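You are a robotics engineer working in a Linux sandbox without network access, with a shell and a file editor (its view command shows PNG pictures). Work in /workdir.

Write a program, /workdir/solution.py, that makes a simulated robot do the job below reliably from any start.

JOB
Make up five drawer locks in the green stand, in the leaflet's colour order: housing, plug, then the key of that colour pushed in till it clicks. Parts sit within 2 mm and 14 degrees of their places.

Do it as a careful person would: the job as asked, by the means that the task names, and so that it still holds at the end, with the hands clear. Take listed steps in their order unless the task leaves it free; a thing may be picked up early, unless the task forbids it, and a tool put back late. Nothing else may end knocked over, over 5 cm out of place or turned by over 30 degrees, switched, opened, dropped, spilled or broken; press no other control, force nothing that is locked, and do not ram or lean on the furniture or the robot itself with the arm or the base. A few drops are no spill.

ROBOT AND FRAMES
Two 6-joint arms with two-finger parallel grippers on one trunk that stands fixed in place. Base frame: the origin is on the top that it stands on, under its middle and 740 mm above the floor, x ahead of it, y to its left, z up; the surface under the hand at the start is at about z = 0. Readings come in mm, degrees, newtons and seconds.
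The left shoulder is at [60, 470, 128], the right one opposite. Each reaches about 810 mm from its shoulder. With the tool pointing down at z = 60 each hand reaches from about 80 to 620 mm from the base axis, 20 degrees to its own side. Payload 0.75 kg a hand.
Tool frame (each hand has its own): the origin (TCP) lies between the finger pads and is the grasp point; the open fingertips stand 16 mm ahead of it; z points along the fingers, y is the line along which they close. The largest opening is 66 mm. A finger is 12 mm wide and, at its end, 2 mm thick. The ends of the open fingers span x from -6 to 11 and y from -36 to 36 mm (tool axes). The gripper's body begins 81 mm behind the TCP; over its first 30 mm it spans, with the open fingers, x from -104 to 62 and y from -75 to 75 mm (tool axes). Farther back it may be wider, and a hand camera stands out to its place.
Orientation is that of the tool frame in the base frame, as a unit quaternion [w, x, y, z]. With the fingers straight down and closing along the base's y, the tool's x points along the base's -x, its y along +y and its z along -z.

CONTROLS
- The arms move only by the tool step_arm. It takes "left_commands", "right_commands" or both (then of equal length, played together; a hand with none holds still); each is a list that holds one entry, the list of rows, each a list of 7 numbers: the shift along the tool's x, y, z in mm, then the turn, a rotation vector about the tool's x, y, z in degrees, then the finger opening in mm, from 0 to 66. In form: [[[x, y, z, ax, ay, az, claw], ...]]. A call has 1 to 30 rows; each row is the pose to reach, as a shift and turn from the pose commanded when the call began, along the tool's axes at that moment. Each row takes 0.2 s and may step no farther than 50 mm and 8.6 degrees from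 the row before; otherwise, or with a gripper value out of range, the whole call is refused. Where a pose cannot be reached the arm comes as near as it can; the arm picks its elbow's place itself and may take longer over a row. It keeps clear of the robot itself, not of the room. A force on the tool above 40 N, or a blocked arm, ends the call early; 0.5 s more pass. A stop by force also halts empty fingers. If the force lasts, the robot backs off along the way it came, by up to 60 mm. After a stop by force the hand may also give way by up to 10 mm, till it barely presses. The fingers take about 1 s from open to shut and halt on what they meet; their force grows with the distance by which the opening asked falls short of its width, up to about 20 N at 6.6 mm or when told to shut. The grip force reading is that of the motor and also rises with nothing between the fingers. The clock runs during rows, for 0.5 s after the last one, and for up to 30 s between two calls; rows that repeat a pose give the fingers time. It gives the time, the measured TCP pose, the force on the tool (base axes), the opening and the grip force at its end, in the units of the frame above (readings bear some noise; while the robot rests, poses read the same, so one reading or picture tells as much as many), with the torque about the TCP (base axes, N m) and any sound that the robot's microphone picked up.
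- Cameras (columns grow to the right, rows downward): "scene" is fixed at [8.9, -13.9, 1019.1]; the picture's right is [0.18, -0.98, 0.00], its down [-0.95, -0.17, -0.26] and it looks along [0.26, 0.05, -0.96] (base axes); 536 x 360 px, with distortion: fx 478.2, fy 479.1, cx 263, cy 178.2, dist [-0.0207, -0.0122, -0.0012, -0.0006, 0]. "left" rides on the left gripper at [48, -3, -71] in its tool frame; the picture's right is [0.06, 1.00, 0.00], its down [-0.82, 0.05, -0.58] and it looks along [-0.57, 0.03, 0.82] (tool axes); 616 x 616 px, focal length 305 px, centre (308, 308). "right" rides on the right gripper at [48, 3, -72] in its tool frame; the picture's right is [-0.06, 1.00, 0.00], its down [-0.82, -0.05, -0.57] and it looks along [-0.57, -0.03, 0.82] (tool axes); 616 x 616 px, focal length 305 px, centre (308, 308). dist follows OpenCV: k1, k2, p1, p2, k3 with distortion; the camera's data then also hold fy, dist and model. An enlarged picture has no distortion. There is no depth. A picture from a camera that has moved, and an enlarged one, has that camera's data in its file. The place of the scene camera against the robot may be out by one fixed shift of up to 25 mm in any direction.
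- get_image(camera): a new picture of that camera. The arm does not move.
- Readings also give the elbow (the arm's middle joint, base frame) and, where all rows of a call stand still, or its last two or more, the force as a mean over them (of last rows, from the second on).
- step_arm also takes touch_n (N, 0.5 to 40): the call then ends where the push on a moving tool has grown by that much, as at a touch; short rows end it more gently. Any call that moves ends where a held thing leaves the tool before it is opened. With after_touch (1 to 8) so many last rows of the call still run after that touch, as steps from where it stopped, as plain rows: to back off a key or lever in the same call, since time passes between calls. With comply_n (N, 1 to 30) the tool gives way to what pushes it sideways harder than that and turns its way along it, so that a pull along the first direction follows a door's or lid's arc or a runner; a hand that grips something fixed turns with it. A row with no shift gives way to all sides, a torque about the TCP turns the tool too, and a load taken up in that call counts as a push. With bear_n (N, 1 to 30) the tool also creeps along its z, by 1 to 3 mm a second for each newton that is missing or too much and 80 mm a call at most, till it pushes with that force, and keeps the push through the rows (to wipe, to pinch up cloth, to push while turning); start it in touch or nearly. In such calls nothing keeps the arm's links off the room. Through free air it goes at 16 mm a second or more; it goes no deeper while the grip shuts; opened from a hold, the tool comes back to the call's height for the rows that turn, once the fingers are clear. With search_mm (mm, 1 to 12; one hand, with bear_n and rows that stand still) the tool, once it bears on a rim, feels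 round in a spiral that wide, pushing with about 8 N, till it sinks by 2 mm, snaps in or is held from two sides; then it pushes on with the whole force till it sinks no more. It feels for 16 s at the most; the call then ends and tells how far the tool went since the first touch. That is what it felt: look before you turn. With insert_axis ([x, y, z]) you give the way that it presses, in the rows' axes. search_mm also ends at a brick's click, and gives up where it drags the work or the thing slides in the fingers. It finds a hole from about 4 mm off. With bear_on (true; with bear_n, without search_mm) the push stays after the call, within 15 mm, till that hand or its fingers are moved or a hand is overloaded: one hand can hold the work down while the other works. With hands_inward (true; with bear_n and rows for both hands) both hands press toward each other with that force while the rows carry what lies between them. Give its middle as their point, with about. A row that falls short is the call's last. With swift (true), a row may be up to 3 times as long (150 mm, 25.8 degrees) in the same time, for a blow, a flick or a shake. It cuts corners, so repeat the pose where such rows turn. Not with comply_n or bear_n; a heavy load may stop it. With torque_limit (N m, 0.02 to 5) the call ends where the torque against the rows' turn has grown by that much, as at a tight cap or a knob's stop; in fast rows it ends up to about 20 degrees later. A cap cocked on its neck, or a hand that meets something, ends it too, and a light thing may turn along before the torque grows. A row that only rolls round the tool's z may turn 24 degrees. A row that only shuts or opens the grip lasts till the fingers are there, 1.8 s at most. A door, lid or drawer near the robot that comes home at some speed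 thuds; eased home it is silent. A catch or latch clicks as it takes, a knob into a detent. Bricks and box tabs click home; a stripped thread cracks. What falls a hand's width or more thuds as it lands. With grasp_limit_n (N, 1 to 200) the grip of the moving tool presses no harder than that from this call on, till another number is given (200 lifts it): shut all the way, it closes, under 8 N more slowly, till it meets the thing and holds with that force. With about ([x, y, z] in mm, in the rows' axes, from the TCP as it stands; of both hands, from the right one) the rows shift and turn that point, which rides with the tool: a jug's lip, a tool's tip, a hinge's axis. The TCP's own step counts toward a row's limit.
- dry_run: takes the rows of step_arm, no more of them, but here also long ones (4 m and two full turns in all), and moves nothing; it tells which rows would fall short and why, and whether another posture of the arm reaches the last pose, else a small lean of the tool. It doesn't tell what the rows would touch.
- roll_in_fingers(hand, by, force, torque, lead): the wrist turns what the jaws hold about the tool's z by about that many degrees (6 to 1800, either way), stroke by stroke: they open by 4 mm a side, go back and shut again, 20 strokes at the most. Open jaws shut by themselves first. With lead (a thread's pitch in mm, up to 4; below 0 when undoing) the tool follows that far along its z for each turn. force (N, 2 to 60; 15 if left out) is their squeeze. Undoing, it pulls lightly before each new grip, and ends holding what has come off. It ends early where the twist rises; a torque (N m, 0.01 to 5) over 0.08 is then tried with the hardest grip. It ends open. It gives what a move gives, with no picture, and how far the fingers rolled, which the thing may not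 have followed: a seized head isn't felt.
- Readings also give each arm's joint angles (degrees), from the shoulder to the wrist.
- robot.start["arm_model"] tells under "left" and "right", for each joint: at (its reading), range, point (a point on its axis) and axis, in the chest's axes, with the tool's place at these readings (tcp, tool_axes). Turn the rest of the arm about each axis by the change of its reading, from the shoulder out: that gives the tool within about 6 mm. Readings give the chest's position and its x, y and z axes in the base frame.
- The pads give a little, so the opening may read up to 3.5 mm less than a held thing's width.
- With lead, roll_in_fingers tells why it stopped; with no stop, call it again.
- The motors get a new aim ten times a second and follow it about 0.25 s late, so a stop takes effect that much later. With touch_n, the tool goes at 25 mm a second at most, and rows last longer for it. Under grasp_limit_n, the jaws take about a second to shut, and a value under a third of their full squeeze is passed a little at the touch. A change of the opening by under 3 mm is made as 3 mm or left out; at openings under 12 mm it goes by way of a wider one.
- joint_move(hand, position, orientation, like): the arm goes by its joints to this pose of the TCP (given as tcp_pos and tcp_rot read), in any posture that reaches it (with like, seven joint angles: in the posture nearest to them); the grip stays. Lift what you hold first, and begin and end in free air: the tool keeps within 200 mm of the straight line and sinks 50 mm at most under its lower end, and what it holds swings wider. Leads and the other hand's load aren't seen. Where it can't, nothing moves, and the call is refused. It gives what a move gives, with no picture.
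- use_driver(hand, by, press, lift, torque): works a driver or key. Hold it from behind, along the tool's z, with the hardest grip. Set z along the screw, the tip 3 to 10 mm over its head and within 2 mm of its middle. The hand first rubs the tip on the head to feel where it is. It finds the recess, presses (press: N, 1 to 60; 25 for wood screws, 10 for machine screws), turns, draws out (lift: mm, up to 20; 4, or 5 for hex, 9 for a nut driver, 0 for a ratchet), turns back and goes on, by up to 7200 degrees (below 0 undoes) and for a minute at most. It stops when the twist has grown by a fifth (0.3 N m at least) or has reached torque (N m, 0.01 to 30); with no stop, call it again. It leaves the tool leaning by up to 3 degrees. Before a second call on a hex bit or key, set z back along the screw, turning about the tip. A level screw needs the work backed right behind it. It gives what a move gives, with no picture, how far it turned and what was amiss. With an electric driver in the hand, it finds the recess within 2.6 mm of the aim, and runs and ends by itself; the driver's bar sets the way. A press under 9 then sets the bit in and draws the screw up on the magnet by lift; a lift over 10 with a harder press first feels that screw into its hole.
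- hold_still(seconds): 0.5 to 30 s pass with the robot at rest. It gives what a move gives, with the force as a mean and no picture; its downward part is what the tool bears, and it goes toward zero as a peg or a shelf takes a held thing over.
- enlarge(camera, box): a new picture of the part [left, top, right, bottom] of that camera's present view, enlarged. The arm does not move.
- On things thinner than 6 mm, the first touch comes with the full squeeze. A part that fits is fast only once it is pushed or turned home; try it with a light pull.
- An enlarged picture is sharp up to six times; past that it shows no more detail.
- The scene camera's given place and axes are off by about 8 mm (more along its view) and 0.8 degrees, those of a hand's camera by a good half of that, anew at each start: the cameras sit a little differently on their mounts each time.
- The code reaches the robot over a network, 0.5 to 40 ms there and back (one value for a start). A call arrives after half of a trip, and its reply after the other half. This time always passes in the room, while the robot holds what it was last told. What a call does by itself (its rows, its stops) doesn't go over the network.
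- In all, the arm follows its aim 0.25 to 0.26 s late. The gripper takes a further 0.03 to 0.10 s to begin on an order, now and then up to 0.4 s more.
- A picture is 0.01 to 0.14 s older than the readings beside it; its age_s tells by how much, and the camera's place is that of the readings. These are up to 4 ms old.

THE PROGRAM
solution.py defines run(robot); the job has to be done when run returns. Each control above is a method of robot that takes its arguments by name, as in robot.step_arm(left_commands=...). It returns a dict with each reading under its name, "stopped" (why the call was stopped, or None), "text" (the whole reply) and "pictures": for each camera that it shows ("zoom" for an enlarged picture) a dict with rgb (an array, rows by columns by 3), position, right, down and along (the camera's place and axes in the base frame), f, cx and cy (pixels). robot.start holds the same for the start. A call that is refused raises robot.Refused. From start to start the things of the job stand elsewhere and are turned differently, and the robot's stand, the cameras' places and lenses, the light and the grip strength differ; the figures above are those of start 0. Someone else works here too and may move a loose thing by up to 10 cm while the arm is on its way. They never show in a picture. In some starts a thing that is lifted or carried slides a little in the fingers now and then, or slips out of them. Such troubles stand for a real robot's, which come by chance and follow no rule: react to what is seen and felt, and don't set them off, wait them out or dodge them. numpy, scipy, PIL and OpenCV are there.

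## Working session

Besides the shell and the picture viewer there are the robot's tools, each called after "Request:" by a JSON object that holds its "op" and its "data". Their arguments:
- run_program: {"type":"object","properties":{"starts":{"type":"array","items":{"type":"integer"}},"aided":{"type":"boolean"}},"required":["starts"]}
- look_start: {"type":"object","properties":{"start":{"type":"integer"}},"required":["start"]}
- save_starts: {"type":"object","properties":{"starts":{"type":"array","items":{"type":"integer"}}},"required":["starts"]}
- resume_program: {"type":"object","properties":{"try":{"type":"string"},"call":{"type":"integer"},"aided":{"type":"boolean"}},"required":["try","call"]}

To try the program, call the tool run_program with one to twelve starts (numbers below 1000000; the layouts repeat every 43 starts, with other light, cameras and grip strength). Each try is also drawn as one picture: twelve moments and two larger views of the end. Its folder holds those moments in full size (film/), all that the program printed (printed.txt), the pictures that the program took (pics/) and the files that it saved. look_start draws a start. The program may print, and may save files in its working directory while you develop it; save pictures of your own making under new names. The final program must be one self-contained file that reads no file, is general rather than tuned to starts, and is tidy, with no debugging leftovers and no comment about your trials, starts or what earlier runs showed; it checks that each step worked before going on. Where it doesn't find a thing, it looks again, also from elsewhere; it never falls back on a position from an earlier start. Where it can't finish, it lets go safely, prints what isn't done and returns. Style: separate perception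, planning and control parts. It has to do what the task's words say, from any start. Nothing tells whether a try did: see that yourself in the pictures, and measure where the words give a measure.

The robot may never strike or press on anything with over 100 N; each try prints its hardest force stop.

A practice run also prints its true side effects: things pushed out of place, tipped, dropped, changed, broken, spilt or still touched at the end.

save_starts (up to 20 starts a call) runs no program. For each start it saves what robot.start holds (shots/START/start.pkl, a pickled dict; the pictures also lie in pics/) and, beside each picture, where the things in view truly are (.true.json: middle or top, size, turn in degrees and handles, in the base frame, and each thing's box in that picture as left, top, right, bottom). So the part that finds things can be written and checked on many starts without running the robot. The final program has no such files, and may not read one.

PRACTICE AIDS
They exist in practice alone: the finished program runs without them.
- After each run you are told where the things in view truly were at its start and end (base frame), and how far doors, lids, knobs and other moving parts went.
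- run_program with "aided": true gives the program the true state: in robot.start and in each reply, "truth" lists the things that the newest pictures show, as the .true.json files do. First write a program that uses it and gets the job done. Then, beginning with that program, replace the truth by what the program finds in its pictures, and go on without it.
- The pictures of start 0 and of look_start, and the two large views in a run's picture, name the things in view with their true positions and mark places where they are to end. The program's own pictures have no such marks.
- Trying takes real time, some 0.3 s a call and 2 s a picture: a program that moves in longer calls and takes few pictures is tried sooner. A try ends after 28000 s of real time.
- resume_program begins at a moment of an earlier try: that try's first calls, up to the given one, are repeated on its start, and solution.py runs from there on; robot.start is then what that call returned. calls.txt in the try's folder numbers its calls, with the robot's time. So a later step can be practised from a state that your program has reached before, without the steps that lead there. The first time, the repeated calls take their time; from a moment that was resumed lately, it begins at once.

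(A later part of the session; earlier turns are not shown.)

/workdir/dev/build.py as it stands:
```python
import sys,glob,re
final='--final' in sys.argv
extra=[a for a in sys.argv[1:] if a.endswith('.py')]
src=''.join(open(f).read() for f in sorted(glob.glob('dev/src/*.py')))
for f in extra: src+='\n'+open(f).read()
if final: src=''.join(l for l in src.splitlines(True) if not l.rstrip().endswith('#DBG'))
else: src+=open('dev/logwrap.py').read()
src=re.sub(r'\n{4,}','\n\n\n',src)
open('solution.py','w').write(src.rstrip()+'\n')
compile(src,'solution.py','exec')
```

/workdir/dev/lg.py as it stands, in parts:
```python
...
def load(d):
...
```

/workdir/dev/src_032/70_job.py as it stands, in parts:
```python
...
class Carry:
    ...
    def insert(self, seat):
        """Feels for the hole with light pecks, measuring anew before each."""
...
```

```bash
cd /workdir && cat dev/src/30_calib.py dev/src/40_kin.py; cat dev/logwrap.py
```

```text
# ---------------------------------------------------------------- perception: calibration


def find_eye(views, widths):
    """The hand camera's true place in the tool frame, from pictures of the fingers, or None."""
    sights = [(view, finger_model(width)) for view, width in zip(views, widths)]
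    steps = np.arange(-14, 14.1, 1.75)
    shifts = np.stack(np.meshgrid(steps, steps, steps), -1).reshape(-1, 3)
    scores = sum(slide_scores(view, model(None)[::3], shifts, 1.2 * view.scale(16 * EZ)) for view, model in sights)
    fit = fit_edges(sights, Pose(shifts[scores.argmax()]), [4, 4, 4, 0.3, 0.3, 0.3], [3, 2, 1.5, 1, 0.6, 0.4], Pose())
    return fit.pose.inv() * views[0].camera if fit.score > 0.6 else None


def search_stand(view, guess, span, empty=range(5)):
    """Looks for the stand within span mm of a guess, with a camera whose own pose may still be rough."""
    sight = unit(guess.p - view.camera.p)
    rough = [guess.nudged(np.r_[farther * sight, 0, 0, yaw]) for farther in (-22, 0, 22) for yaw in (-8, -4, 0, 4, 8)]
    edges = stand_model(7.0, empty)(guess.inv()(view.camera.p))
    poses = hunt(view, edges, *spread_out(rough, square_grid(span, 6.0)), [5, 14, 6, 2.5], [6, 6, 5, 4, 4, 3, 2], crowd=3000)
    fits = [fit_edges([(view, stand_model(3.0, empty))], pose, [15, 15, 15, 4, 4, 4], [5, 4, 3, 2, 1.5, 1]) for pose in poses]
    return max(fits, key=lambda fit: fit.evidence)


class Sighting:
    """The stand as one picture shows it: its pose in the camera's frame, and the weight of that."""

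    def __init__(self, arm, view, fit):
        self.arm, self.q, self.view = arm, arm.q.copy(), view
        self.take(fit)

    def take(self, fit):
        lever = np.eye(6)
        lever[:3, 3:] = np.radians(np.cross(np.eye(3), fit.pose.p - self.view.camera.p)).T
        noise = 9 * np.linalg.inv(fit.information) + lever @ np.diag([0.4] * 3 + [0.1] * 3) ** 2 @ lever.T
        self.seen, self.weight, self.score = self.view.camera.inv() * fit.pose, np.linalg.inv(noise), fit.score


class Calibration:
    """The stand's place and the errors of the joint readings, from all sightings of the stand so far."""

    def __init__(self, arms):
        self.arms = arms
        self.sightings = []
        self.state = np.zeros(3 + 9 * len(arms))
        self.spread = np.r_[1e3, 1e3, 1e2, np.tile([2.0, 1.5, 1.5, 2.5, 2.0, 2.5, 0.3, 0.3, 0.3], len(arms))]

    @property
    def stand(self):
        return upright(self.state[0], self.state[1], STAND_TOP, self.state[2])

    def add(self, arm, view, fit):
        if not self.sightings:
            self.state[:3] = *fit.pose.p[:2], fit.pose.yaw
        self.sightings.append(Sighting(arm, view, fit))
        for doubt in (1e5, 1e3, 60, 60):
            self.improve(doubt)

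    def revise(self):
        """Fits the pictures again, beginning at the stand's place as all of them together tell it."""
        for sighting in self.sightings:
            arm, view = sighting.arm, sighting.view
            view.camera = arm.chain.pose(sighting.q + arm.offset) * arm.eye.pose
            sighting.take(fit_edges([(view, stand_model())], self.stand, [3, 3, 3, 1, 1, 1], [3, 2, 1.5, 1, 0.7]))
            view.forget()
        for _ in range(3):
            self.improve(60)

    def improve(self, doubt):
        """One least-squares step; sightings whose squared error is well over doubt count for little."""
        stiffness = 1 / (self.spread ** 2 + 0.3 * self.state ** 2)
        lhs, rhs = np.diag(stiffness), -stiffness * self.state
        for sighting in self.sightings:
            arm, first = sighting.arm, 3 + 9 * self.arms.index(sighting.arm)
            tool, axes, points = arm.chain.links(sighting.q + self.state[first:first + 6])
            stand = tool * arm.eye.twisted(self.state[first + 6:first + 9]) * sighting.seen
            axes, points = np.vstack([axes, tool.R.T]), np.vstack([points, np.tile(tool(FINGERTIP), (3, 1))])
            jac = np.zeros((6, len(self.state)))
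            jac[[0, 1, 5], [0, 1, 2]] = -1
            jac[:, first:first + 9] = np.vstack([np.radians(np.cross(axes, stand.p - points)).T, axes.T])
            error = stand.minus(self.stand)
            trusted = sighting.weight / (1 + error @ sighting.weight @ error / doubt)
            lhs, rhs = lhs + jac.T @ trusted @ jac, rhs - jac.T @ trusted @ error
        self.state = self.state + np.linalg.solve(lhs, rhs)
        for k, arm in enumerate(self.arms):
            arm.offset, arm.eye.twist = np.split(self.state[3 + 9 * k:12 + 9 * k], [6])


class Eye:
    """A hand camera's place in the tool frame, as the robot gives it and as it was measured, and its colour gains."""

    def __init__(self, given):
        self.given = self.measured = given
        self.twist, self.gains = np.zeros(3), np.ones(3)

    def balance(self, view, stand):
        """Sets the gains so that the table round the stand comes out grey."""
        uv = view.project(stand(square_grid(160, 5.0) - STAND_TOP * EZ))
        tone = np.log(sample(view.rgb, uv[view.shows(uv)]) / self.gains + 1.0)
        tint = np.median(tone - tone.mean(1, keepdims=True), 0)
        self.gains = np.exp(tint.max() - tint)

    def twisted(self, twist):
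        return Pose(FINGERTIP, turn(twist)) * self.measured.shifted(-FINGERTIP)

    @property
    def pose(self):
        return self.twisted(self.twist)



# ---------------------------------------------------------------- planning: kinematics and clearance

# The readings that belong to true joints, and the elbow angle past which a hand is near its own base.
JOINTS, FOLDED = [0, 1, 3, 4, 5, 6], 125.0


class Chain:
    """Kinematics of one arm, from the model that the robot gives of itself."""

    def __init__(self, start, side):
        model = start["arm_model"][side]
        chest = Pose(start["chest position"], orthonormal(np.array(start["chest axes"]).T))
        self.rest = np.array(model["at"])[JOINTS]
        self.low, self.high = np.array(model["range"])[JOINTS].T
        self.points = chest(np.array(model["point"])[JOINTS])
        self.axes = unit(np.array(model["axis"])[JOINTS] @ chest.R.T)
        self.tool = chest * Pose(model["tcp"], orthonormal(np.array(model["tool_axes"]).T))

    def links(self, q):
        """The tool's pose, the joints' axes and a point on each of them."""
        R, t, axes, points = np.eye(3), np.zeros(3), [], []
        for j in range(6):
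            axes.append(R @ self.axes[j] + 0 * q[..., :1])
            points.append(R @ self.points[j] + t + 0 * q[..., :1])
            R = R @ about(self.axes[j], q[..., j] - self.rest[j])
            t = points[j] - R @ self.points[j]
        return Pose(t, R) * self.tool, np.stack(axes, -2), np.stack(points, -2)

    def pose(self, q):
        return self.links(q)[0]

    def jacobian(self, q):
        tool, axes, points = self.links(q)
        return tool, np.vstack([np.radians(np.cross(axes, tool.p - points)).T, axes.T])

    def solve(self, goal, seed):
        """The joint angles next to a seed that give a pose, or None."""
        q = np.array(seed, float)
        for _ in range(30):
            tool, jac = self.jacobian(q)
            step = np.linalg.solve(jac.T @ jac + 1e-4 * np.eye(6), jac.T @ goal.minus(tool))
            q += step * min(1.0, 25.0 / max(np.abs(step).max(), 1e-9))
            if np.abs(step).max() < 2e-3:
                return q
        return None

    def reach(self, goals):
        """Joint angles for poses in the arm's usual posture; NaN for a pose that is out of reach."""
        axes, (_, shoulder, elbow, _, wrist, _) = self.axes, self.points
        upper, fore = elbow - shoulder, wrist - elbow
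        aim = goals(self.tool.inv()(wrist)) - shoulder
        cosine = ((aim ** 2).sum(-1) - upper @ upper - fore @ fore) / (2 * np.linalg.norm(upper) * np.linalg.norm(fore))

        def bend(axis, a, b, cosine):
            now = angle_about(axis, a, b)
            return np.sign(now) * np.degrees(np.arccos(np.clip(cosine, -1, 1))) - now

        d0, d2 = angle_about(axes[0], wrist - shoulder, aim), bend(axes[2], upper, fore, cosine)
        d1 = angle_about(axes[1], upper + about(axes[2], d2) @ fore, apply(about(axes[0], -d0), aim))
        rest = flipped(about(axes[0], d0) @ about(axes[1], d1) @ about(axes[2], d2)) @ goals.R @ self.tool.R.T
        d4 = bend(axes[4], axes[3], axes[5], rest @ axes[5] @ axes[3])
        d3 = angle_about(axes[3], about(axes[4], d4) @ axes[5], rest @ axes[5])
        d5 = angle_about(axes[5], axes[4], flipped(about(axes[3], d3) @ about(axes[4], d4)) @ rest @ axes[4])
        q = wrap(self.rest + np.stack([d0, d1, d2, d3, d4, d5], -1))
        good = (np.abs(cosine) < 1) & np.all((q > self.low + 4) & (q < self.high - 4), -1)
        return np.where(good[..., None], q, np.nan)

    def strain(self, q):
        """A cost for postures near a straight or folded elbow, a straight wrist or a joint's end."""
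        shortfalls = [(q[..., 2], 50, 14), (-q[..., 2], -145, -168), (q[..., 4], 35, 14), (-np.abs(q[..., 3]), -70, -130),
                      (np.minimum(q - self.low, self.high - q).min(-1), 16, 5)]
        cost = 0.02 * np.abs(q[..., 5])
        for value, easy, worst in shortfalls:
            share = np.maximum((easy - value) / (easy - worst), 0)
            cost = cost + np.where(share < 1, 40 * share ** 2, np.inf)
        return np.nan_to_num(cost, nan=np.inf, posinf=np.inf)


def clearance(centres, radii, solids, limit):
    """For each row of spheres, the least gap to any solid, up to a limit."""
    gaps = np.full(centres.shape[:2], float(limit))
    x, y, z = np.ascontiguousarray(np.moveaxis(centres, -1, 0), np.float32)
    for solid in solids:
        low, high, margin = solid.corners.min(0), solid.corners.max(0), np.float32(radii + limit)
        near = (z < high[2] + margin) & (x > low[0] - margin) & (x < high[0] + margin) & (y > low[1] - margin) & (y < high[1] + margin)
        rows, columns = np.nonzero(near)
        gaps[rows, columns] = np.minimum(gaps[rows, columns], solid.distance(centres[rows, columns]) - radii[columns])
    return gaps.min(1)


def arm_clearance(chain, q, spheres, solids, limit, table=0.0):
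    """The least gap between the elbow, the forearm or some spheres on the tool and the solids or the table, for each posture."""
    gaps = []
    for first in range(0, len(q), 1000):
        tool, _, points = chain.links(q[first:first + 1000])
        forearm = points[:, 4:5] + np.linspace(0.15, 1.0, 7)[:, None] * (points[:, 2:3] - points[:, 4:5])
        centres, radii = np.concatenate([tool(spheres[:, :3]), forearm], 1), np.r_[spheres[:, 3], [40] * 6, 60]
        gaps.append(np.minimum(clearance(centres, radii, solids, limit), (centres[..., 2] - radii).min(1) - table))
    return np.concatenate(gaps) if gaps else np.zeros(0)

_LOG = []
def _plain(x):
    if isinstance(x, Pose): return ('POSE', x.p, x.R)
    if isinstance(x, (list, tuple)): return type(x)(_plain(a) for a in x)
    if isinstance(x, dict): return {k: _plain(a) for k, a in x.items()}
    return x
def note(**kw): _LOG.append(('note', _plain(kw), {'pictures': {}}))
class _Logged:
    def __init__(s, robot):
        s._r = robot; s.start = robot.start; s.Refused = robot.Refused; s.log = _LOG
        s._add('start', {}, robot.start)
    def _add(s, name, kw, r):
        o = {k: v for k, v in r.items() if k != 'pictures'}
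        o['pictures'] = {c: {k: v for k, v in p.items() if k != 'rgb'} for c, p in r.get('pictures', {}).items()}
        s.log.append((name, kw, o))
    def __getattr__(s, name):
        f = getattr(s._r, name)
        def call(**kw):
            try:
                r = f(**kw)
            except s.Refused as e:
                s.log.append((name, kw, {'refused': str(e), 'pictures': {}})); raise
            s._add(name, kw, r); return r
        return call
MOST_SETBACKS, MOST_SURVEYS = globals().get('_DEV_CAPS', (12, 7))
_run = run
def run(robot):
    import pickle
    del _LOG[:]
    try:
        _run(_Logged(robot))
    finally:
        pickle.dump(_LOG, open('log.pkl', 'wb'))
```

```bash
cd /workdir && cat dev/src/35_find.py
```

```text
# ---------------------------------------------------------------- perception: finding things

# Each colour's hue, how far that may stray, and its least saturation.
HUES = {"red": (3, 20, 0.28), "yellow": (47, 16, 0.35), "green": (128, 50, 0.2), "blue": (213, 35, 0.33)}


def colour_misfits(rgb):
    """How far a colour is from each of COLOURS; under 1 is a match."""
    hue, saturation, _ = cv2.cvtColor(np.float32([[rgb]]), cv2.COLOR_RGB2HSV)[0, 0]
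    misfits = {name: max(abs(wrap(hue - own)) / stray, least / max(saturation, 0.01)) for name, (own, stray, least) in HUES.items()}
    return {**misfits, "white": saturation / 0.24}


def misfits_of(view, kind, pose):
    """How unlike each colour a plug's cap or a key's bow looks, on the faces that mirror least of the table."""
    if kind is HOUSING:
        return dict.fromkeys(COLOURS, 0.0)
    eye = pose.inv()(view.camera.p)
    if kind is PLUG:
        out = ring(1.0, 0, 36)[:, :3]
        points = np.vstack([6.0 * out, CAP_RADIUS * out - 2.4 * EZ])
        normals = np.vstack([0 * out + EZ, out])
    else:
        y, z = (a.ravel() for a in np.meshgrid(np.linspace(-7, 7, 6), np.linspace(-9, -17, 6)))
        points = np.vstack([np.c_[0 * y + np.sign(eye[0]) * BOW_HALF_THICK, y, z], np.c_[0 * y, y, 0 * y],
                            np.c_[y / 7, 0 * y + np.sign(eye[1]) * BOW_HALF_WIDTH, z]])
        normals = np.repeat([np.sign(eye[0]) * EX, EZ, np.sign(eye[1]) * EY], len(y), 0)
    uv = view.project(pose(points))
    seen = view.shows(uv) & (normals @ unit(eye) > 0.25)
    upward = seen & (normals @ pose.R[2] > 0.5)
    seen = upward if upward.sum() >= 5 else seen
    return colour_misfits(np.median(sample(view.rgb, uv[seen]), 0)) if seen.sum() >= 5 else dict.fromkeys(COLOURS, 9.0)


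def find_leaflet(view):
    """The leaflet's pose, or None."""
    rough = [upright(490, -70, 0, yaw) * LEAFLET_LEAN for yaw in np.arange(-106, -73, 2.5)]
    shifts = level_grid(np.arange(-150, 151, 8.0), np.arange(-200, 201, 8.0))
    poses = hunt(view, leaflet_model(10.0)(None), *spread_out(rough, shifts), [6, 6, 0.7, 1.5], [9, 7, 5, 3])
    fit = max((fit_edges([(view, leaflet_model())], pose, [10, 10, 3, 1, 1, 3], [8, 6, 4, 3, 2]) for pose in poses), key=lambda fit: fit.evidence)
    return fit.pose if fit.score > 0.5 and fit.count > 80 else None


def read_leaflet(view, leaflet):
    """The colours from hole 1 to hole 5, as the leaflet draws them from above; None if they aren't clear."""
    edges = rectangle(*LEAFLET_BAR_HALF, 0, 2.0, dark=1)
    bar = fit_edges([(view, lambda eye: edges)], leaflet * LEAFLET_BAR, [8, 8, 8, 1, 1, 1], [10, 7, 5, 3, 2, 1])
    misfits = []
    for x in LEAFLET_SCALE * HOLE_X:
        uv = view.project(bar.pose(square_grid(1.8, 0.6) + x * EX))
        if not view.shows(uv).all():
            return None
        misfits.append([colour_misfits(sample(view.rgb, uv).mean(0))[colour] for colour in COLOURS])
    holes, colours = linear_sum_assignment(misfits)
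    return [COLOURS[k] for k in colours] if bar.score > 0.6 and np.array(misfits)[holes, colours].max() < WORST_MISFIT else None


def find_boards(views):
    """The wooden boards: found by their colour in a map of the table, then fitted by their edges."""
    xs, ys = np.arange(-60, 620, 3.0), np.arange(-620, 640, 3.0)
    cells = level_grid(xs, ys) + 20 * EZ
    warmth, weight = np.zeros(len(cells)), np.zeros(len(cells))
    for view in views:
        uv = view.project(cells)
        seen = view.shows(uv) & (view.depth(cells) > 50)
        tone = np.log(sample(view.rgb, uv[seen]) + 20.0) if seen.any() else np.zeros((0, 3))
        steep = unit(view.camera.p - cells[seen])[:, 2] ** 6
        warmth[seen] += steep * (tone[:, 0] - tone[:, 2])
        weight[seen] += steep
    seen = weight > 0
    warmth[seen] /= weight[seen]
    wood = np.float32(seen * (np.clip((warmth - np.median(warmth[seen]) - 0.08) / 0.2, 0, 1) - 0.35)).reshape(len(ys), len(xs))
    yaws, kernel, scores = np.arange(0, 180, 3.0), square_grid(114, 3.0), []
    for yaw in yaws:
        x, y, _ = np.abs(kernel @ about(EZ, yaw)).T
        out = np.maximum(x - BOARD_HALF_LENGTH, y - BOARD_HALF_WIDTH).reshape(77, 77)
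        scores.append(cv2.filter2D(wood, -1, np.float32(1.0 * (out < 0) - 0.7 * ((out > 0) & (out < 12))) / (out < 0).sum()).ravel())
    best, which, found = np.max(scores, 0), np.argmax(scores, 0), []
    while len(found) <= len(BOARD_HEIGHTS) and best.max() > 0.3:
        k = best.argmax()
        near = [view for view in views if view.shows(view.project(cells[k] + np.outer([-80, 0, 80], about(EZ, yaws[which[k]])[:, 0]))).any()]
        found.append([fit_edges([(view, board_model(height)) for view in near], upright(*cells[k, :2], height, yaws[which[k]]),
                                [8, 8, 0.7, 0.2, 0.2, 3], [10, 8, 6, 4, 3, 2, 1.5]) for height in BOARD_HEIGHTS])
        note(board=(best.max(), [round(f.evidence) for f in found[-1]]))  #DBG
        best[block(upright(*cells[k], yaws[which[k]]), (-150, -38, -50), (150, 38, 50)).distance(cells) < 0] = 0
        for view in near:
            view.forget()
    evidence = np.reshape([[fit.evidence for fit in fits] for fits in found], (-1, len(BOARD_HEIGHTS)))
    fits = [(found[k][j], BOARD_HEIGHTS[j]) for k, j in zip(*linear_sum_assignment(-evidence))]
    return [upright(*fit.pose.p[:2], height, fit.pose.yaw) for fit, height in fits if fit.score > 0.3]


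def busy_spots(view, world):
    """Pixels round which edges run every way and aren't those of the stand or a board: likely parts, with their strength."""
    scale = view.scale(view.on_level(view.size / 2, 15))
    gx, gy = (cv2.Sobel(view.tone(1.0), cv2.CV_32F, *axis) / 4 for axis in ((1, 0), (0, 1)))
    xx, xy, yy = ((a * b).mean(-1) for a, b in ((gx, gx), (gx, gy), (gy, gy)))
    known = view.hidden.copy()
    for pose, model in [(world.stand, stand_model(1.0))] + [(board, board_model(board.p[2], 1.0)) for board in world.boards]:
        uv = view.project(pose(model(pose.inv()(view.camera.p))[:, :3]))
        u, v = uv[view.shows(uv, 0)].astype(int).T
        known[v, u] = 1
    known = cv2.dilate(known, cv2.getStructuringElement(cv2.MORPH_ELLIPSE, (2 * int(2.0 * scale) + 1,) * 2))
    size = xx + yy
    weight = (known == 0) * size / (size ** 2 + 0.07 ** 4)
    xx, xy, yy = (cv2.GaussianBlur(np.float32(weight * a), (0, 0), 7 * scale) for a in (xx, xy, yy))
    busy = (xx + yy) / 2 - np.hypot((xx - yy) / 2, xy)
    peaks = (busy == cv2.dilate(busy, np.ones((2 * int(8 * scale) + 1,) * 2, np.uint8))) & (busy > 0.06)
    return [(busy[v, u], np.array([u, v]) + 0.5, None) for v, u in zip(*np.nonzero(peaks))]


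def mark_of(kind):
    """The middle of what shows best of a part."""
    return -BOW_END / 2 * EZ if kind is KEY else kind.middle


def unhidden(model, pose, world):
    """A model without the edges that the stand and the boards hide while it is near a pose."""
    def seen(eye):
        edges = model(eye)
        hidden = world.hides(pose(edges[:, :3]), pose(eye))
        return edges[~hidden] if hidden.mean() < 0.6 else edges

    return seen


def rated(view, kind, pose, seated, world=None):
    """The part at a pose, with what a view says of it; of a housing, whose body mirrors the table, the bore counts most."""
    eye, model = pose.inv()(view.camera.p), kind.model(seated=seated)
    edges = (model if world is None else unhidden(model, pose, world))(eye)
    support = support_of(view, placed(edges, pose), pose(mark_of(kind) * (kind is KEY or not seated)))
    if kind is HOUSING and abs(unit(eye)[2]) > 0.55:
        bore = notched_bore(0 if eye[2] > 0 else -HOUSING_LENGTH, 0.7, 0)
        support = (support + support_of(view, placed(bore, pose), pose(bore[:, :3].mean(0)))) / 2
    return Part(kind, pose, misfits_of(view, kind, pose), support)


def floors_for(view, uv, world, height):
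    """The supports on which a thing may rest whose mark shows at a pixel, that high above them."""
    marks = {floor: view.on_level(uv, floor + height) for floor in {0.0, *(solid.top for solid in world.supports())}}
    return [floor for floor, mark in marks.items() if floor in world.floors(mark, 11) and not world.hides(mark[None] + 4 * EZ, view.camera.p)[0]]


class Guess:
    """Rough poses of a part. Its mark is so high over what it rests on; or over the table, if it is upheld by more than a floor."""

    def __init__(self, kind, poses, height, evidence=np.inf, in_holder=False, upheld=False):
        self.kind, self.poses, self.height, self.evidence = kind, poses, height, evidence
        self.in_holder, self.upheld = in_holder, upheld or in_holder


def old_guesses(view, known):
    """Guesses for a part that was seen before: as it was then, or with one end propped up."""
    kind, mark, in_holder = known.kind, mark_of(known.kind), known.kind is KEY and known.standing
    fit = locate(view, kind, known.pose, (3.0, 1.5, 2, 6), in_holder)
    if kind is KEY and abs(known.pose.R[2, 0]) < 0.97:
        return [Guess(kind, [fit.pose], known.pose(mark)[2], in_holder=in_holder, upheld=True)]
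    pairs = [(fit.pose, known.pose)]
    if fit.score < 0.55 and not known.standing:
        propped = locate(view, kind, known.pose, (3.0, 4.0, 10, 12))
        pairs += [(propped.pose, propped.pose)] * (propped.evidence > 1.3 * fit.evidence)
    return [Guess(kind, [pose], resting(mark)[2] - resting(kind.hull())[:, 2].min()) for pose, resting in pairs]


def new_guesses(view, uv, world, kind, rest):
    """Guesses for a part that shows near a pixel and rests in the way named."""
    poses, in_holder, shifts = kind.rests[rest], kind is KEY and rest == "standing", square_grid(12.0, 2.0)
    mark, coarse = poses[0](mark_of(kind)), kind.model(2.0, seated=in_holder)
    if in_holder and BOARD_HEIGHTS[2] not in world.floors(view.on_level(uv, mark[2]), 11):
        return
    for floor in [0.0] if in_holder else floors_for(view, uv, world, mark[2]):
        centre, found = view.on_level(uv, floor + mark[2]), []
        for yaw in np.arange(0, 360 if rest == "lying" else 180, 15.0):
            pose = upright(*centre[:2], floor, yaw) * Pose(-mark * [1, 1, 0]) * poses[0]
            edges = coarse(pose.inv()(view.camera.p))
            scores = match(view, edges, *spread_out([pose], shifts), 1.5 * view.scale(centre))
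            found.append((scores.max() * len(edges), pose.shifted(shifts[scores.argmax()])))
        for _, start in sorted(found, key=lambda pair: -pair[0])[:3 if rest == "lying" else 2]:
            fit = fit_edges([(view, coarse)], start, [3, 3, 1, 2, 2, 8], [2.5, 1.7, 1.2])
            yield Guess(kind, [fit.pose * poses[0].inv() * pose for pose in poses], mark[2], fit.evidence, in_holder)


def identify(view, uv, world, known=None):
    """The loose part that a view shows near a pixel, or None; known is a part that was seen there before."""
    guesses, options = old_guesses(view, known) if known else [], []
    guesses += [guess for kind in KINDS for rest in kind.rests for guess in new_guesses(view, uv, world, kind, rest)]
    for guess in sorted(guesses, key=lambda guess: -guess.evidence)[:8]:
        kind, model = guess.kind, guess.kind.model(seated=guess.in_holder)
        fit = max((fit_edges([(view, model)], pose, [2, 2, 1.5, 2, 2, 5], [1.5, 1.2, 1, 0.8, 0.6]) for pose in guess.poses),
                  key=lambda fit: fit.evidence)
        part = rated(view, kind, fit.pose, guess.in_holder, world if kind is KEY and np.isinf(guess.evidence) else None)
        mark = fit.pose(mark_of(kind))
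        floors = [0.0] if guess.upheld else floors_for(view, view.project(mark), world, guess.height)
        if floors and part.support > LEAST_SUPPORT and min(part.misfits.values()) < WORST_MISFIT:
            height = guess.height + min(floors, key=lambda floor: abs(floor + guess.height - mark[2]))
            part.pose = fit.pose.shifted(view.on_level(view.project(mark), height) - mark)
            note(dz=mark[2] - height, kind=kind.name, support=part.support)  #DBG
            options.append((fit.evidence * part.support, part))
    return max(options, key=lambda option: option[0], default=(0, None))[1]


def spots_in(views, world, expected=()):
    """View, pixel and known part of each place that is worth a look, the most telling first."""
    spots = []
    slots = [board((k * POCKET_PITCH, 0, 16)) for board in world.boards if board.p[2] == BOARD_HEIGHTS[2] for k in range(-2, 3)]
    for view in views:
        marks = [(2 - k / 100, view.project(part.pose(mark_of(part.kind))), part) for k, part in enumerate(expected)]
        for strength, uv, known in marks + busy_spots(view, world) + [(0.04, view.project(slot), None) for slot in slots]:
            point = view.on_level(uv, 20)
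            if world.has_room(point) and view.shows(uv):
                whole = view.shows(uv + 17 * view.scale(point) * ring(1, 0, 12)[:, :2]).mean()
                spots.append((strength * whole ** 3 * unit(view.camera.p - point)[2], view, uv, known))
        view.forget()
    return [spot[1:] for spot in sorted(spots, key=lambda spot: -spot[0])]


def find_parts(views, world, expected=()):
    """The loose parts in some views; it looks first where parts are expected."""
    fitted, found = world.seated() + [part for part in world.parts if part.lock], []
    for view, uv, known in spots_in(views, world, expected):
        if any(covers(view, part, uv) for part in fitted + found if part.support > FIRM_SUPPORT):
            continue
        part = identify(view, uv, world, known)
        view.forget()
        note(spot=(0, view.on_level(uv, 20), part and (part.kind.name, part.middle, part.support)))  #DBG
        if part and world.has_room(part.middle) and all(part.support > rival.support for rival in fitted + found if clash(part, rival)):
            found = [other for other in found if not clash(part, other)] + [part]
    return found


def key_guesses(view, uv):
    """The poses, of all that a key can have, in which it best matches a view round a pixel."""
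    centre, coarse, mark = view.on_level(uv, 20), KEY.model(2.0), mark_of(KEY)
    sight, guesses = unit(view.camera.p - centre), []
    across = Rotation.align_vectors([sight], [EZ])[0].as_matrix()
    spins, shifts = across @ about(EZ, np.arange(0, 360.0, 10)), square_grid(14.0, 2.0) @ across.T
    for polar in np.arange(20.0, 170, 14):
        for azimuth in np.linspace(0, 180, 2 + int(10 * np.sin(np.radians(polar))), endpoint=False):
            poses = Pose(centre, spins @ about(EY, -polar) @ about(EZ, -azimuth)) * Pose(-mark)
            edges = coarse(poses[0].inv()(view.camera.p))
            p, R = spread_out(poses, shifts)
            scores = match(view, edges, p, R, 1.5 * view.scale(centre))
            guesses.append((scores.max() * np.sqrt(len(edges)), Pose(p[scores.argmax()], R[scores.argmax()])))
    return [pose for _, pose in sorted(guesses, key=lambda guess: -guess[0])[:25]]


def tinged(view, uv, colour):
    """Whether a good patch of what shows round a pixel has a colour."""
    patch = uv + square_grid(16, 2)[:, :2] * view.scale(view.on_level(uv, 20))
    return sum(colour_misfits(rgb)[colour] < 1 for rgb in sample(view.rgb, patch)) > 8


def agreed_fits(views, guesses, world):
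    """The best fits of a key to several views, from guesses that suit the first and may be off along its line of sight."""
    view, coarse, starts = views[0], KEY.model(2.0), []
    for guess in guesses:
        pose = fit_edges([(view, coarse)], guess, [3, 3, 3, 10, 10, 10], [2.5, 1.7, 1.2, 1]).pose
        mark = pose(mark_of(KEY))
        slid = pose.shifted(view.on_level(view.project(mark), np.arange(2, 75, 1.5)[:, None]) - mark)
        scores = sum(match(other, coarse(pose.inv()(other.camera.p)), slid.p, slid.R, 2 * other.scale(mark)) for other in views)
        starts.append((scores.max(), slid[scores.argmax()]))
    return [fit_edges([(other, unhidden(KEY.model(), start, world)) for other in views], start, [4, 4, 4, 10, 10, 10], [3, 2.5, 2, 1.5, 1.2, 1])
            for _, start in sorted(starts, key=lambda start: -start[0])[:4]]


def find_fallen_key(views, world, colour):
    """A key of a colour that leans or is wedged somewhere, found where views from several places agree; or None."""
    known, options = world.seated() + [part for part in world.parts if part.support > SURE_SUPPORT], []
    spots = [(view, uv) for view, uv, _ in spots_in(views, world) if tinged(view, uv, colour) and not any(covers(view, part, uv) for part in known)]
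    for view, uv in spots[:10]:
        sights = [view] + [other for other in views if other.shows(other.project(view.on_level(uv, 20)), 20)
                           and np.linalg.norm(other.camera.p - view.camera.p) > 40]
        for fit in agreed_fits(sights, key_guesses(view, uv), world) if len(sights) > 1 else ():
            poses = [fit_edges([(sight, KEY.model())], fit.pose, [1, 1, 1, 2, 2, 2], [1.5, 1, 0.7]).pose for sight in sights]
            best, second = sorted((rated(sight, KEY, pose, False, world) for sight, pose in zip(sights, poses)), key=lambda part: -part.support)[:2]
            note(fallen=fit.pose(KEY.middle), tilt=slant(fit.pose.R[:, 2]), score=fit.score, supports=[best.support, second.support, fit.evidence], misfit=best.misfits[colour])  #DBG
            if fit.score > 0.45 and second.support > FIRM_SUPPORT and best.misfits[colour] < WORST_MISFIT:
                options.append((fit.evidence / len(sights), Part(KEY, fit.pose, best.misfits, best.support)))
        for sight in sights:
            sight.forget()
    return max(options, key=lambda option: option[0], default=(0, None))[1]


def clash(part, other):
    """Whether two finds are too close together to be two things."""
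    return np.linalg.norm(part.pose(mark_of(part.kind)) - other.pose(mark_of(other.kind))) < 13


def covers(view, part, uv):
    """Whether a part's outline in a view takes in a pixel."""
    hull = cv2.convexHull(np.float32(view.project(part.pose(part.kind.hull(2.0)))))
    return cv2.pointPolygonTest(hull, tuple(map(float, uv)), False) >= 0


def merged(found, known):
    """The new finds that count and the known parts that they leave; a weak find doesn't oust a better one, least of all an unlike one."""
    def outdoes(new, old):
        alike = new.kind is old.kind and new.misfits.get(old.colour, 0) < WORST_MISFIT
        return new.support >= min(old.support, FIRM_SUPPORT if alike else SURE_SUPPORT + 0.05)

    found = [new for new in found if all(outdoes(new, old) for old in known if clash(new, old))]
    return found, [old for old in known if old.lock or not any(clash(old, new) for new in found)]


def sort_out(parts, world, fresh=()):
    """Those finds that best make up what is still to be fitted, each plug and key with a colour of its own."""
    kept = []
    for kind in KINDS:
        found = [part for part in parts if part.kind is kind]
        colours = [lock.colour for lock in world.locks if kind not in lock.parts]
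        misfits = np.reshape([[part.misfits[colour] for colour in colours] for part in found], (len(found), len(colours)))
        worst = np.array([min(WORST_MISFIT, min(part.misfits.values()) + 0.5) for part in found])
        trust = np.array([part.support + (part in fresh and part.support > FIRM_SUPPORT) for part in found])
        gains = np.where(misfits < worst[:, None], 2 + trust[:, None] - np.maximum(misfits, 0.8), 0)
        for k, j in zip(*linear_sum_assignment(-gains)):
            if gains[k, j] > 0:
                found[k].colour = colours[j]
                kept.append(found[k])
    return kept + [part for part in parts if part.kind is HOUSING and part.support > FIRM_SUPPORT and part not in kept]


def locate(view, kind, guess, slack, seated=False, possible=lambda pose: True):
    """Fits a part that lies within some slack of a guess: mm across the line of sight and along it, degrees of tilt and turn."""
    across, along, tilt, spin = slack
    model, coarse = kind.model(seated=seated), kind.model(2.0, seated=seated)
    random = np.random.default_rng(0)
    steps = random.normal(size=(2500, 3)) * across + random.normal(size=(2500, 1)) * along * unit(guess.p - view.camera.p)
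    turns = guess.R @ turn(random.normal(size=(2500, 3)) * [tilt, tilt, spin])
    starts = hunt(view, coarse(guess.inv()(view.camera.p)), guess.p + steps, turns, [0.8, along / 2, tilt / 2, spin / 2], [1.2, 0.9, 0.6], 3, 800)
    loose = np.r_[[max(across, along)] * 3, tilt, tilt, spin]
    fits = [fit_edges([(view, model)], start, loose, [1, 0.7, 0.5, 0.35, 0.3], guess) for start in starts]
    fits += [fit_edges([(view, model)], guess, loose, reaches) for reaches in ([2.5, 2, 1.5, 1, 0.7, 0.5, 0.35, 0.3], [0.7, 0.5, 0.35, 0.3])]
    return max((fit for fit in fits if possible(fit.pose)), key=lambda fit: fit.evidence, default=Fit(guess))


def find_held(view, tool, kind, held):
    """The pose in the tool frame of a part that may have slid or pivoted between the pads since it was held thus; or None."""
    def centred(pose):
        return abs(tool.inv()(pose(EZ * pose.inv()(tool(PADS))[2]))[1]) < 1.3

    fit = locate(view, kind, tool * held, (1.0, 1.5, 3, 5), possible=centred)
    if fit.score < 0.58:
        guesses = [tool * Pose(PADS, about(EY, lean)) * held.shifted(-PADS) for lean in range(-45, 46, 15)]
        other = max((locate(view, kind, guess, (2.0, 2.5, 6, 8), possible=centred) for guess in guesses), key=lambda fit: fit.evidence)
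        fit = other if other.evidence > 1.1 * fit.evidence else fit
    note(held=tool.inv() * fit.pose, kind=kind.name, guess=held, score=fit.score, count=fit.count)  #DBG
    return tool.inv() * fit.pose if fit.score > 0.4 and fit.count > 40 else None


def refit(view, model, guess, slack):
    """A large thing's pose, known to within a slack in mm, as a close view tells it; None if too little of it shows."""
    edges = model(guess.inv()(view.camera.p))
    fits = [fit_edges([(view, lambda eye: edges)], guess.shifted(shift), [slack, slack, 2, 0.5, 0.5, 1], [2.5, 2, 1.5, 1, 0.7, 0.5], guess)
            for shift in square_grid(slack, slack)]
    fit = max(fits, key=lambda fit: fit.evidence)
    note(refit=fit.pose, guess=guess, score=fit.score, count=fit.count)  #DBG
    return fit.pose if fit.score > 0.4 and fit.count > 50 else None


def levelled(view, pose, height, near):
    """A flat top's fitted pose, slid along the line of sight near a point to the height that it must have."""
    point = pose(pose.inv()(near) * [1, 1, 0])
    return upright(*(pose.p + view.on_level(view.project(point), height) - point)[:2], height, pose.yaw)


def find_in_lock(view, stand, lock, kind):
    """The pose in the stand's frame of a lock's part, home or stuck on its way there; None if it isn't there."""
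    seat = stand * lock.seat(kind)
    fits = [locate(view, kind, seat, (0.7, 1.5, 2, 5), seated=True)]
    if fits[0].score < 0.6:
        fits += [locate(view, kind, seat.shifted(height * EZ), (1.5, 2.5, 5, 8), seated=True) for height in np.arange(3, kind.entry + 3, 5)]
    fit = max(fits, key=lambda fit: fit.evidence)
    part, pose = rated(view, kind, fit.pose, True), stand.inv() * fit.pose
    note(seated=pose, kind=kind.name, off=pose.minus(lock.seat(kind)), score=fit.score, support=part.support, misfit=part.misfits[lock.colour])  #DBG
    clear = (part.support + fit.score) / 2 > 0.47 and part.misfits[lock.colour] < WORST_MISFIT
    if not clear or np.hypot(pose.p[0] - HOLE_X[lock.index], pose.p[1]) > 10:
        return None
    if pose.p[2] < kind.seat + SEAT_TOLERANCE:
        return stand.inv() * Pose(view.on_level(view.project(fit.pose.p), seat.p[2]), seat.R @ about(EZ, (seat.inv() * fit.pose).yaw))
    return pose
```

```bash
cd /workdir && cat dev/mkreplay.py dev/x_replay.py; export OMP_NUM_THREADS=1 OPENBLAS_NUM_THREADS=1; python3 dev/tl.py 033_start56 | tail -90 | cut -c1-200
```

```text
"""practice only: python3 dev/mkreplay.py RUN NCALLS -> solution.py that feeds the logged replies of RUN to the program, then goes on live"""
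import sys,subprocess
run,n=sys.argv[1],int(sys.argv[2])
subprocess.check_call(['python3','dev/build.py']+sys.argv[3:])
open('solution.py','a').write('''

class _Replay:
    def __init__(s, robot):
        import sys; sys.path.insert(0, '/workdir/dev'); import lg
        s._lg, s._r, s.Refused = lg, robot, robot.Refused
        s._log = [e for e in lg.load('/workdir/runs/%s') if e[0] != 'note'][:%d + 1]
        globals()['_REPLAYING'] = s._log
        s.start = s._full(s._log.pop(0)[2])
    def _full(s, r):
        return {**r, 'pictures': {c: s._lg.rgb(p) for c, p in r['pictures'].items()}}
    def __getattr__(s, name):
        def call(**kw):
            if not s._log: return getattr(s._r, name)(**kw)
            n, k, r = s._log.pop(0)
            assert n == name, ('replay diverged', len(s._log), n, name)
            if 'refused' in r: raise s.Refused(r['refused'])
            return s._full(r)
        return call
_run2 = run
def run(robot): _run2(_Replay(robot))
''' % (run,n))

261 SURVEY 15 parts 3 boards 
262 c83 t105 PICK housing l c43 (266.3 360.5 24.0) lean1 S76 saw[hg77/0] 
274 c85 t139 PICK housing l c32 (266.2 360.3 24.0) lean0 2nd63(0.1 0.0 0.9) g(0.7 0.3 -0.1) H65 SEAT c41 H70 S65 H70 S63 peck0.2(0.9 -0.8) H70 S66 peck6.1(-0.2 0.0) drv5.7 S59 IN74/83(-0.0 0.3 -0.4 1.
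364 c129 t186 PICK housing l c43 (223.3 179.9 36.0) lean0 S82 saw[hb66/2] 
377 c131 t193 PICK housing l c31 (221.7 180.5 36.1) lean0 2nd64(0.1 0.3 -0.0) g(0.3 0.4 -0.2) H56 SEAT c43 H67 S68 H69 S66 peck5.5(-0.5 -0.0) drv6.1 S67 IN69/72(-0.0 0.0 0.0 0.2) 
442 c163 t231 PICK housing l c42 (160.8 162.1 24.0) lean0 saw[hw78/1] 
453 c165 t234 PICK housing l c31 (162.0 162.8 24.0) lean1 2nd62(0.7 -0.1 0.2) g(0.6 -0.2 -1.9) H59 SEAT c49 H65 S74 H65 S71 peck5.8(-0.0 0.1) drv6.1 S65 IN69/67(0.0 -0.1 -0.3 -0.7) 
516 c196 t268 PICK housing l c54 (334.4 51.3 23.9) lean3 saw[hr76/1] 
527 c198 t272 PICK housing l c47 (334.9 52.5 24.0) lean10 2nd61(0.3 -0.1 -0.2) g(-0.8 -0.0 0.4) H60 SEAT c51 H70 S75 H72 S79 peck5.0(-0.4 0.7) drv4.7 S69 IN68/79(-0.0 0.2 -0.0 0.2) 
590 c229 t306 PICK housing r c42 (168.8 -38.1 24.0) lean2 saw[hy75/1] 
603 c232 t318 PICK housing r c30 (168.4 -37.5 24.0) lean1 2nd53(0.2 -0.4 0.6) g(-0.2 -0.4 -1.8) H55 SEAT c43 H63 S59 H63 S60 peck11.3(-0.5 0.7) drv6.1 S58 IN61/73(-0.1 0.1 -0.0 -0.4) 
664 c262 t352 PICK plug l c40 (300.7 414.4 33.0) lean1 saw[pg63/1] 
674 c265 t359 PICK plug l c29 (301.5 415.5 33.0) lean0 2nd59(0.7 0.1 -0.3) g(0.3 -0.6 -0.2) H62 SEAT c40 H61 S66 H64 S64 peck12.7(0.3 -0.0) drv4.6 S66 IN76/82(-0.0 0.4 -1.3 -0.3) 
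749 c302 t396 PICK plug l c52 (189.6 377.9 33.0) lean0 S78 saw[pb69/1] 
759 c304 t400 PICK plug l c39 (190.6 378.4 33.0) lean1 2nd64(-0.3 0.1 0.1) g(-0.0 0.3 -0.1) H68 SEAT c44 H67(-0.0 -0.0 0.1 0.2 0.2 -5.6) S64 H67 S65 peck12.0(0.3 0.2) drv4.8 S67 IN77/81(0.2 0.3 -1.3 0
840 c344 t442 PICK plug l c59 (231.6 -63.3 33.0) lean0 S69 saw[pw51/0] 
852 c346 t451 PICK plug l c57 (231.6 -62.9 33.0) lean2 2nd52(-0.1 0.1 -0.3) g(-0.2 -0.3 1.1) H54 SEAT c42 H58 S61 H53 S61 peck23.8(-0.7 1.0) drv2.2 S58 IN69/65(0.2 0.1 -0.6 3.3) 
905 c372 t485 PICK plug l c48 (162.3 231.4 33.0) lean11 saw[pr72/0] 
914 c374 t490 PICK plug l c37 (162.4 231.5 33.0) lean10 2nd61(0.2 -0.4 -0.4) g(0.6 0.6 1.1) H66 SEAT c48 H62 S59 H63 S59 peck13.2(-0.6 0.7) drv4.2 S56 IN79/85(0.3 0.3 -1.2 2.2) 
991 c412 t529 PICK plug l c63 (409.0 166.4 33.0) lean19 saw[py69/2] 
1002 c414 t534 PICK plug l c51 (407.7 167.7 33.0) lean19 2nd62(0.5 -0.1 -0.0) g(-0.1 -0.5 -0.5) H68 SEAT c61 H67 S67 H68 S68 peck13.0(0.5 -0.0) drv7.0 S61 IN68/71(0.9 0.5 -1.9 -1.0) 
1083 c454 t577 PICK key r c7 (271.9 -340.5 59.0) lean9 S84 saw[kr76/36 kg83/0 kw77/36] 
1114 c457 t586 PICK key r c-4 (271.5 -340.5 59.0) lean10 2nd66(0.3 0.0 -0.1) g(-0.4 -0.1 1.2) STOP stopped in row 1 (right hand): the held thing left the tool; 
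1145 !!the right arm was stopped: stopped in row 1 (right hand): the held thing left the tool; the commanded pose is now the measured one 
1227 SURVEY 5 parts 3 boards 
1228 c495 t617 PICK key r c8 (271.9 -340.9 59.0) lean10 S71 saw[kw78/35 kg77/1 kr77/38] 
1258 c497 t645 PICK key r c-3 (271.3 -339.6 59.0) lean9 2nd63(-0.8 1.3 -2.2) g(0.5 0.1 0.8) H72 SEAT c4 H61 S58 H64 S56 peck10.4(-1.2 -0.7) <snap> drv-1.5 S57 IN71/67(-0.5 0.4 -0.8 1.0) 
1325 c530 t682 PICK key r c6 (339.0 -424.8 59.0) lean3 S77 saw[ky75/36 kb79/1] 
1341 c532 t689 PICK key r c-8 (338.7 -425.4 59.0) lean1 2nd60(0.3 -0.3 -1.4) g(-0.4 -0.1 -1.7) H61(-0.3 -1.3 1.0 -3.9 0.2 1.0) SEAT c6 STOP stopped in row 11 (right hand): the held thing left the tool
1375 !!the right arm was stopped: stopped in row 11 (right hand): the held thing left the tool; the commanded pose is now the measured one 
1478 SURVEY 4 parts 3 boards 
1479 c571 t720 PICK key l cinf (389.8 -385.8 7.7) lean87 S86 saw[kb86/3] 
1487 c573 t752 PICK key l cinf (392.3 -384.1 8.6) lean91 DRAG r c-65 lean0(8.8 44.1) S72 saw[kb69/1] 
1497 c575 t755 PICK key l cinf (392.3 -384.9 7.7) lean87 DRAG r c-84 lean0(8.8 44.1) press(1.2 -0.0 4.8)15N dr(5.6 7.1 2.5)12N dr(4.5 27.2 0.5)-0N dr(8.9 32.3 -1.2)1N dr(10.4 45.2 -2.1)0N 
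1527 c591 t774 PICK key l cinf (402.7 -339.6 7.7) lean87 saw[kb76/46] 
1538 c593 t776 PICK key r c134 (402.5 -385.7 1.5) lean55 S88 saw[kb65/5 p-33/52] 
1552 c595 t784 PICK key r c60 (402.5 -381.7 4.4) lean42 S84 saw[kb77/4] 
1563 c598 t793 PICK key r c32 (403.5 -384.6 2.5) lean44 2nd56(-0.3 -0.4 -3.2) g(-0.5 -0.3 1.5) H54 SEAT c27 H58(1.6 0.1 -3.5 0.5 -2.0 0.2) S69 H65 S67 peck-0.9(0.8 1.0) H64 S65 peck7.2(-0.1 -0.6) H62(
1879 !!the key doesn't go into the blue lock 
1958 SURVEY 4 parts 3 boards 
1959 c775 t969 PICK key r c136 (346.0 -209.8 1.4) lean57 saw[kb68/6] 
1970 c777 t992 PICK key r c76 (344.9 -213.8 6.3) lean49 2nd52(2.1 5.9 -4.2) g(0.0 -0.1 -0.8) H72 SEAT c42 H79 S47 H79 S45 peck6.3(1.0 1.2) <snap> drv-1.4 S47 IN64/67(-1.2 -0.3 -3.7 1.6) 
2052 c818 t1037 PICK key r c4 (295.1 -369.3 59.0) lean1 S81 saw[kw79/1 ky73/36] 
2073 c820 t1041 PICK key r c-7 (295.5 -369.6 59.0) lean2 2nd65(0.5 0.2 -0.8) g(-0.0 0.7 0.2) H67(0.6 -0.9 -1.3 -3.2 -0.4 -0.2) SEAT c4 H61 S49 H60 S50 peck0.1(-0.2 1.6) H62 S50 peck0.5(0.2 0.9) H60 S5
2211 c887 t1111 PICK key r c7 (250.5 -313.3 59.0) lean3 S79 saw[kr74/1 k-30/38] 
2230 c889 t1118 PICK key r c-2 (251.1 -313.5 59.0) lean3 2nd64(0.6 0.3 -0.4) g(-0.1 -0.5 0.8) STOP stopped in row 5 (right hand): the held thing left the tool; 
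2254 !!the right arm was stopped: stopped in row 5 (right hand): the held thing left the tool; the commanded pose is now the measured one 
2334 SURVEY 2 parts 3 boards 
2335 c923 t1142 PICK key r c5 (251.0 -313.3 59.0) lean2 S75 saw[kr77/2] 
2350 c925 t1171 PICK key r c-6 (250.1 -311.8 59.0) lean2 2nd59(-0.5 0.8 -2.7) g(0.2 -0.7 -0.6) H81 SEAT c4 H72 S47 H72 S47 peck7.7(0.7 -0.4) <snap> drv-3.0 S46 IN67/68(-0.8 1.0 -2.1 0.6) 
2433 c966 t1211 PICK key r c7 (319.0 -397.1 59.0) lean5 S79 saw[ky81/1 k-36/37] 
2451 c968 t1218 PICK key r c-7 (318.2 -397.8 59.0) lean1 2nd67(-0.0 -0.2 -1.4) g(-0.4 0.0 -0.0) H55 SEAT c3 H62 S49 H63 S49 peck8.9(0.3 -0.2) <snap> drv-1.4 S43 IN68/69(-0.6 0.9 -1.8 1.5) cat: dev/x_replay.py: No such file or directory
```

```bash
cd /workdir && export OMP_NUM_THREADS=1 OPENBLAS_NUM_THREADS=1; python3 dev/tl.py 033_start56 | grep "^1563" | fold -w 220; python3 - <<'E'
import sys; sys.path.insert(0,'dev'); import lg, numpy as np
L=lg.load('/workdir/runs/033_start56')
c=0
for i,e in enumerate(L):
    if e[0]!='note' and e[0]!='start': c+=1
    if 1563<=i<=1880 and e[0]=='note' and ('peck' in e[1] or 'held' in e[1]):
        k=e[1]
        if 'peck' in k: print(i,c,'peck',np.round(k['peck'],1),round(k['depth'],1))
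        else:
            R=k['held'][2]; print(i,c,'held',np.round(k['held'][1],1),'lean',round(np.degrees(np.arccos(-R[2,2])),1))
E
```

```text
1563 c598 t793 PICK key r c32 (403.5 -384.6 2.5) lean44 2nd56(-0.3 -0.4 -3.2) g(-0.5 -0.3 1.5) H54 SEAT c27 H58(1.6 0.1 -3.5 0.5 -2.0 0.2) S69 H65 S67 peck-0.9(0.8 1.0) H64 S65 peck7.2(-0.1 -0.6) H62(-2.4 -0.1 3.1 1.9 14
.2 2.3) S69 peck-0.4(0.6 1.1) H58(-2.4 -0.1 5.3 0.1 10.7 0.0) S65 peck4.4(-0.2 1.2) H60 S60 peck5.3(0.4 0.5) H59(-1.1 -0.3 2.9 -1.7 12.5 0.1) S65 peck-8.2(0.9 0.4) H64(0.3 -0.2 -0.1 0.8 3.2 0.5) S52 peck-10.6(2.0 2.9) H6
4 S51 peck-9.7(0.3 1.4) H65 S50 peck-9.7(-2.7 1.9) H63 S54 peck-13.1(1.5 -0.1) 
1602 619 held [-11.7  -0.1   6.2] lean 46.6
1607 621 held [-10.    0.    2.7] lean 44.6
1612 623 held [-9.8 -0.1  2.6] lean 44.0
1622 627 peck [0.8 1.  0. ] -0.9
1631 632 held [-9.9 -0.1  2.7] lean 44.2
1639 635 peck [-0.1 -0.6 -0. ] 7.2
1660 646 held [-12.3  -0.2   5.8] lean 58.4
1680 655 peck [0.6 1.1 0. ] -0.4
1691 661 held [-14.7  -0.3  11.1] lean 69.1
1715 672 peck [-0.2  1.2  0. ] 4.4
1724 677 held [-12.9  -0.3  12.3] lean 69.7
1746 687 peck [0.4 0.5 0. ] 5.3
1763 696 held [-14.   -0.6  15.2] lean 82.2
1777 702 peck [0.9 0.4 0. ] -8.2
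1786 707 held [-13.8  -0.8  15.1] lean 85.4
1794 710 peck [2.  2.9 0. ] -10.6
1805 716 held [-14.   -0.6  15.4] lean 84.4
1811 718 peck [0.3 1.4 0. ] -9.7
1818 722 held [-13.7  -0.8  15.1] lean 85.3
1836 730 peck [-2.7  1.9  0. ] -9.7
1847 736 held [-14.   -0.7  15.5] lean 84.5
1861 742 peck [ 1.5 -0.1  0. ] -13.1
```

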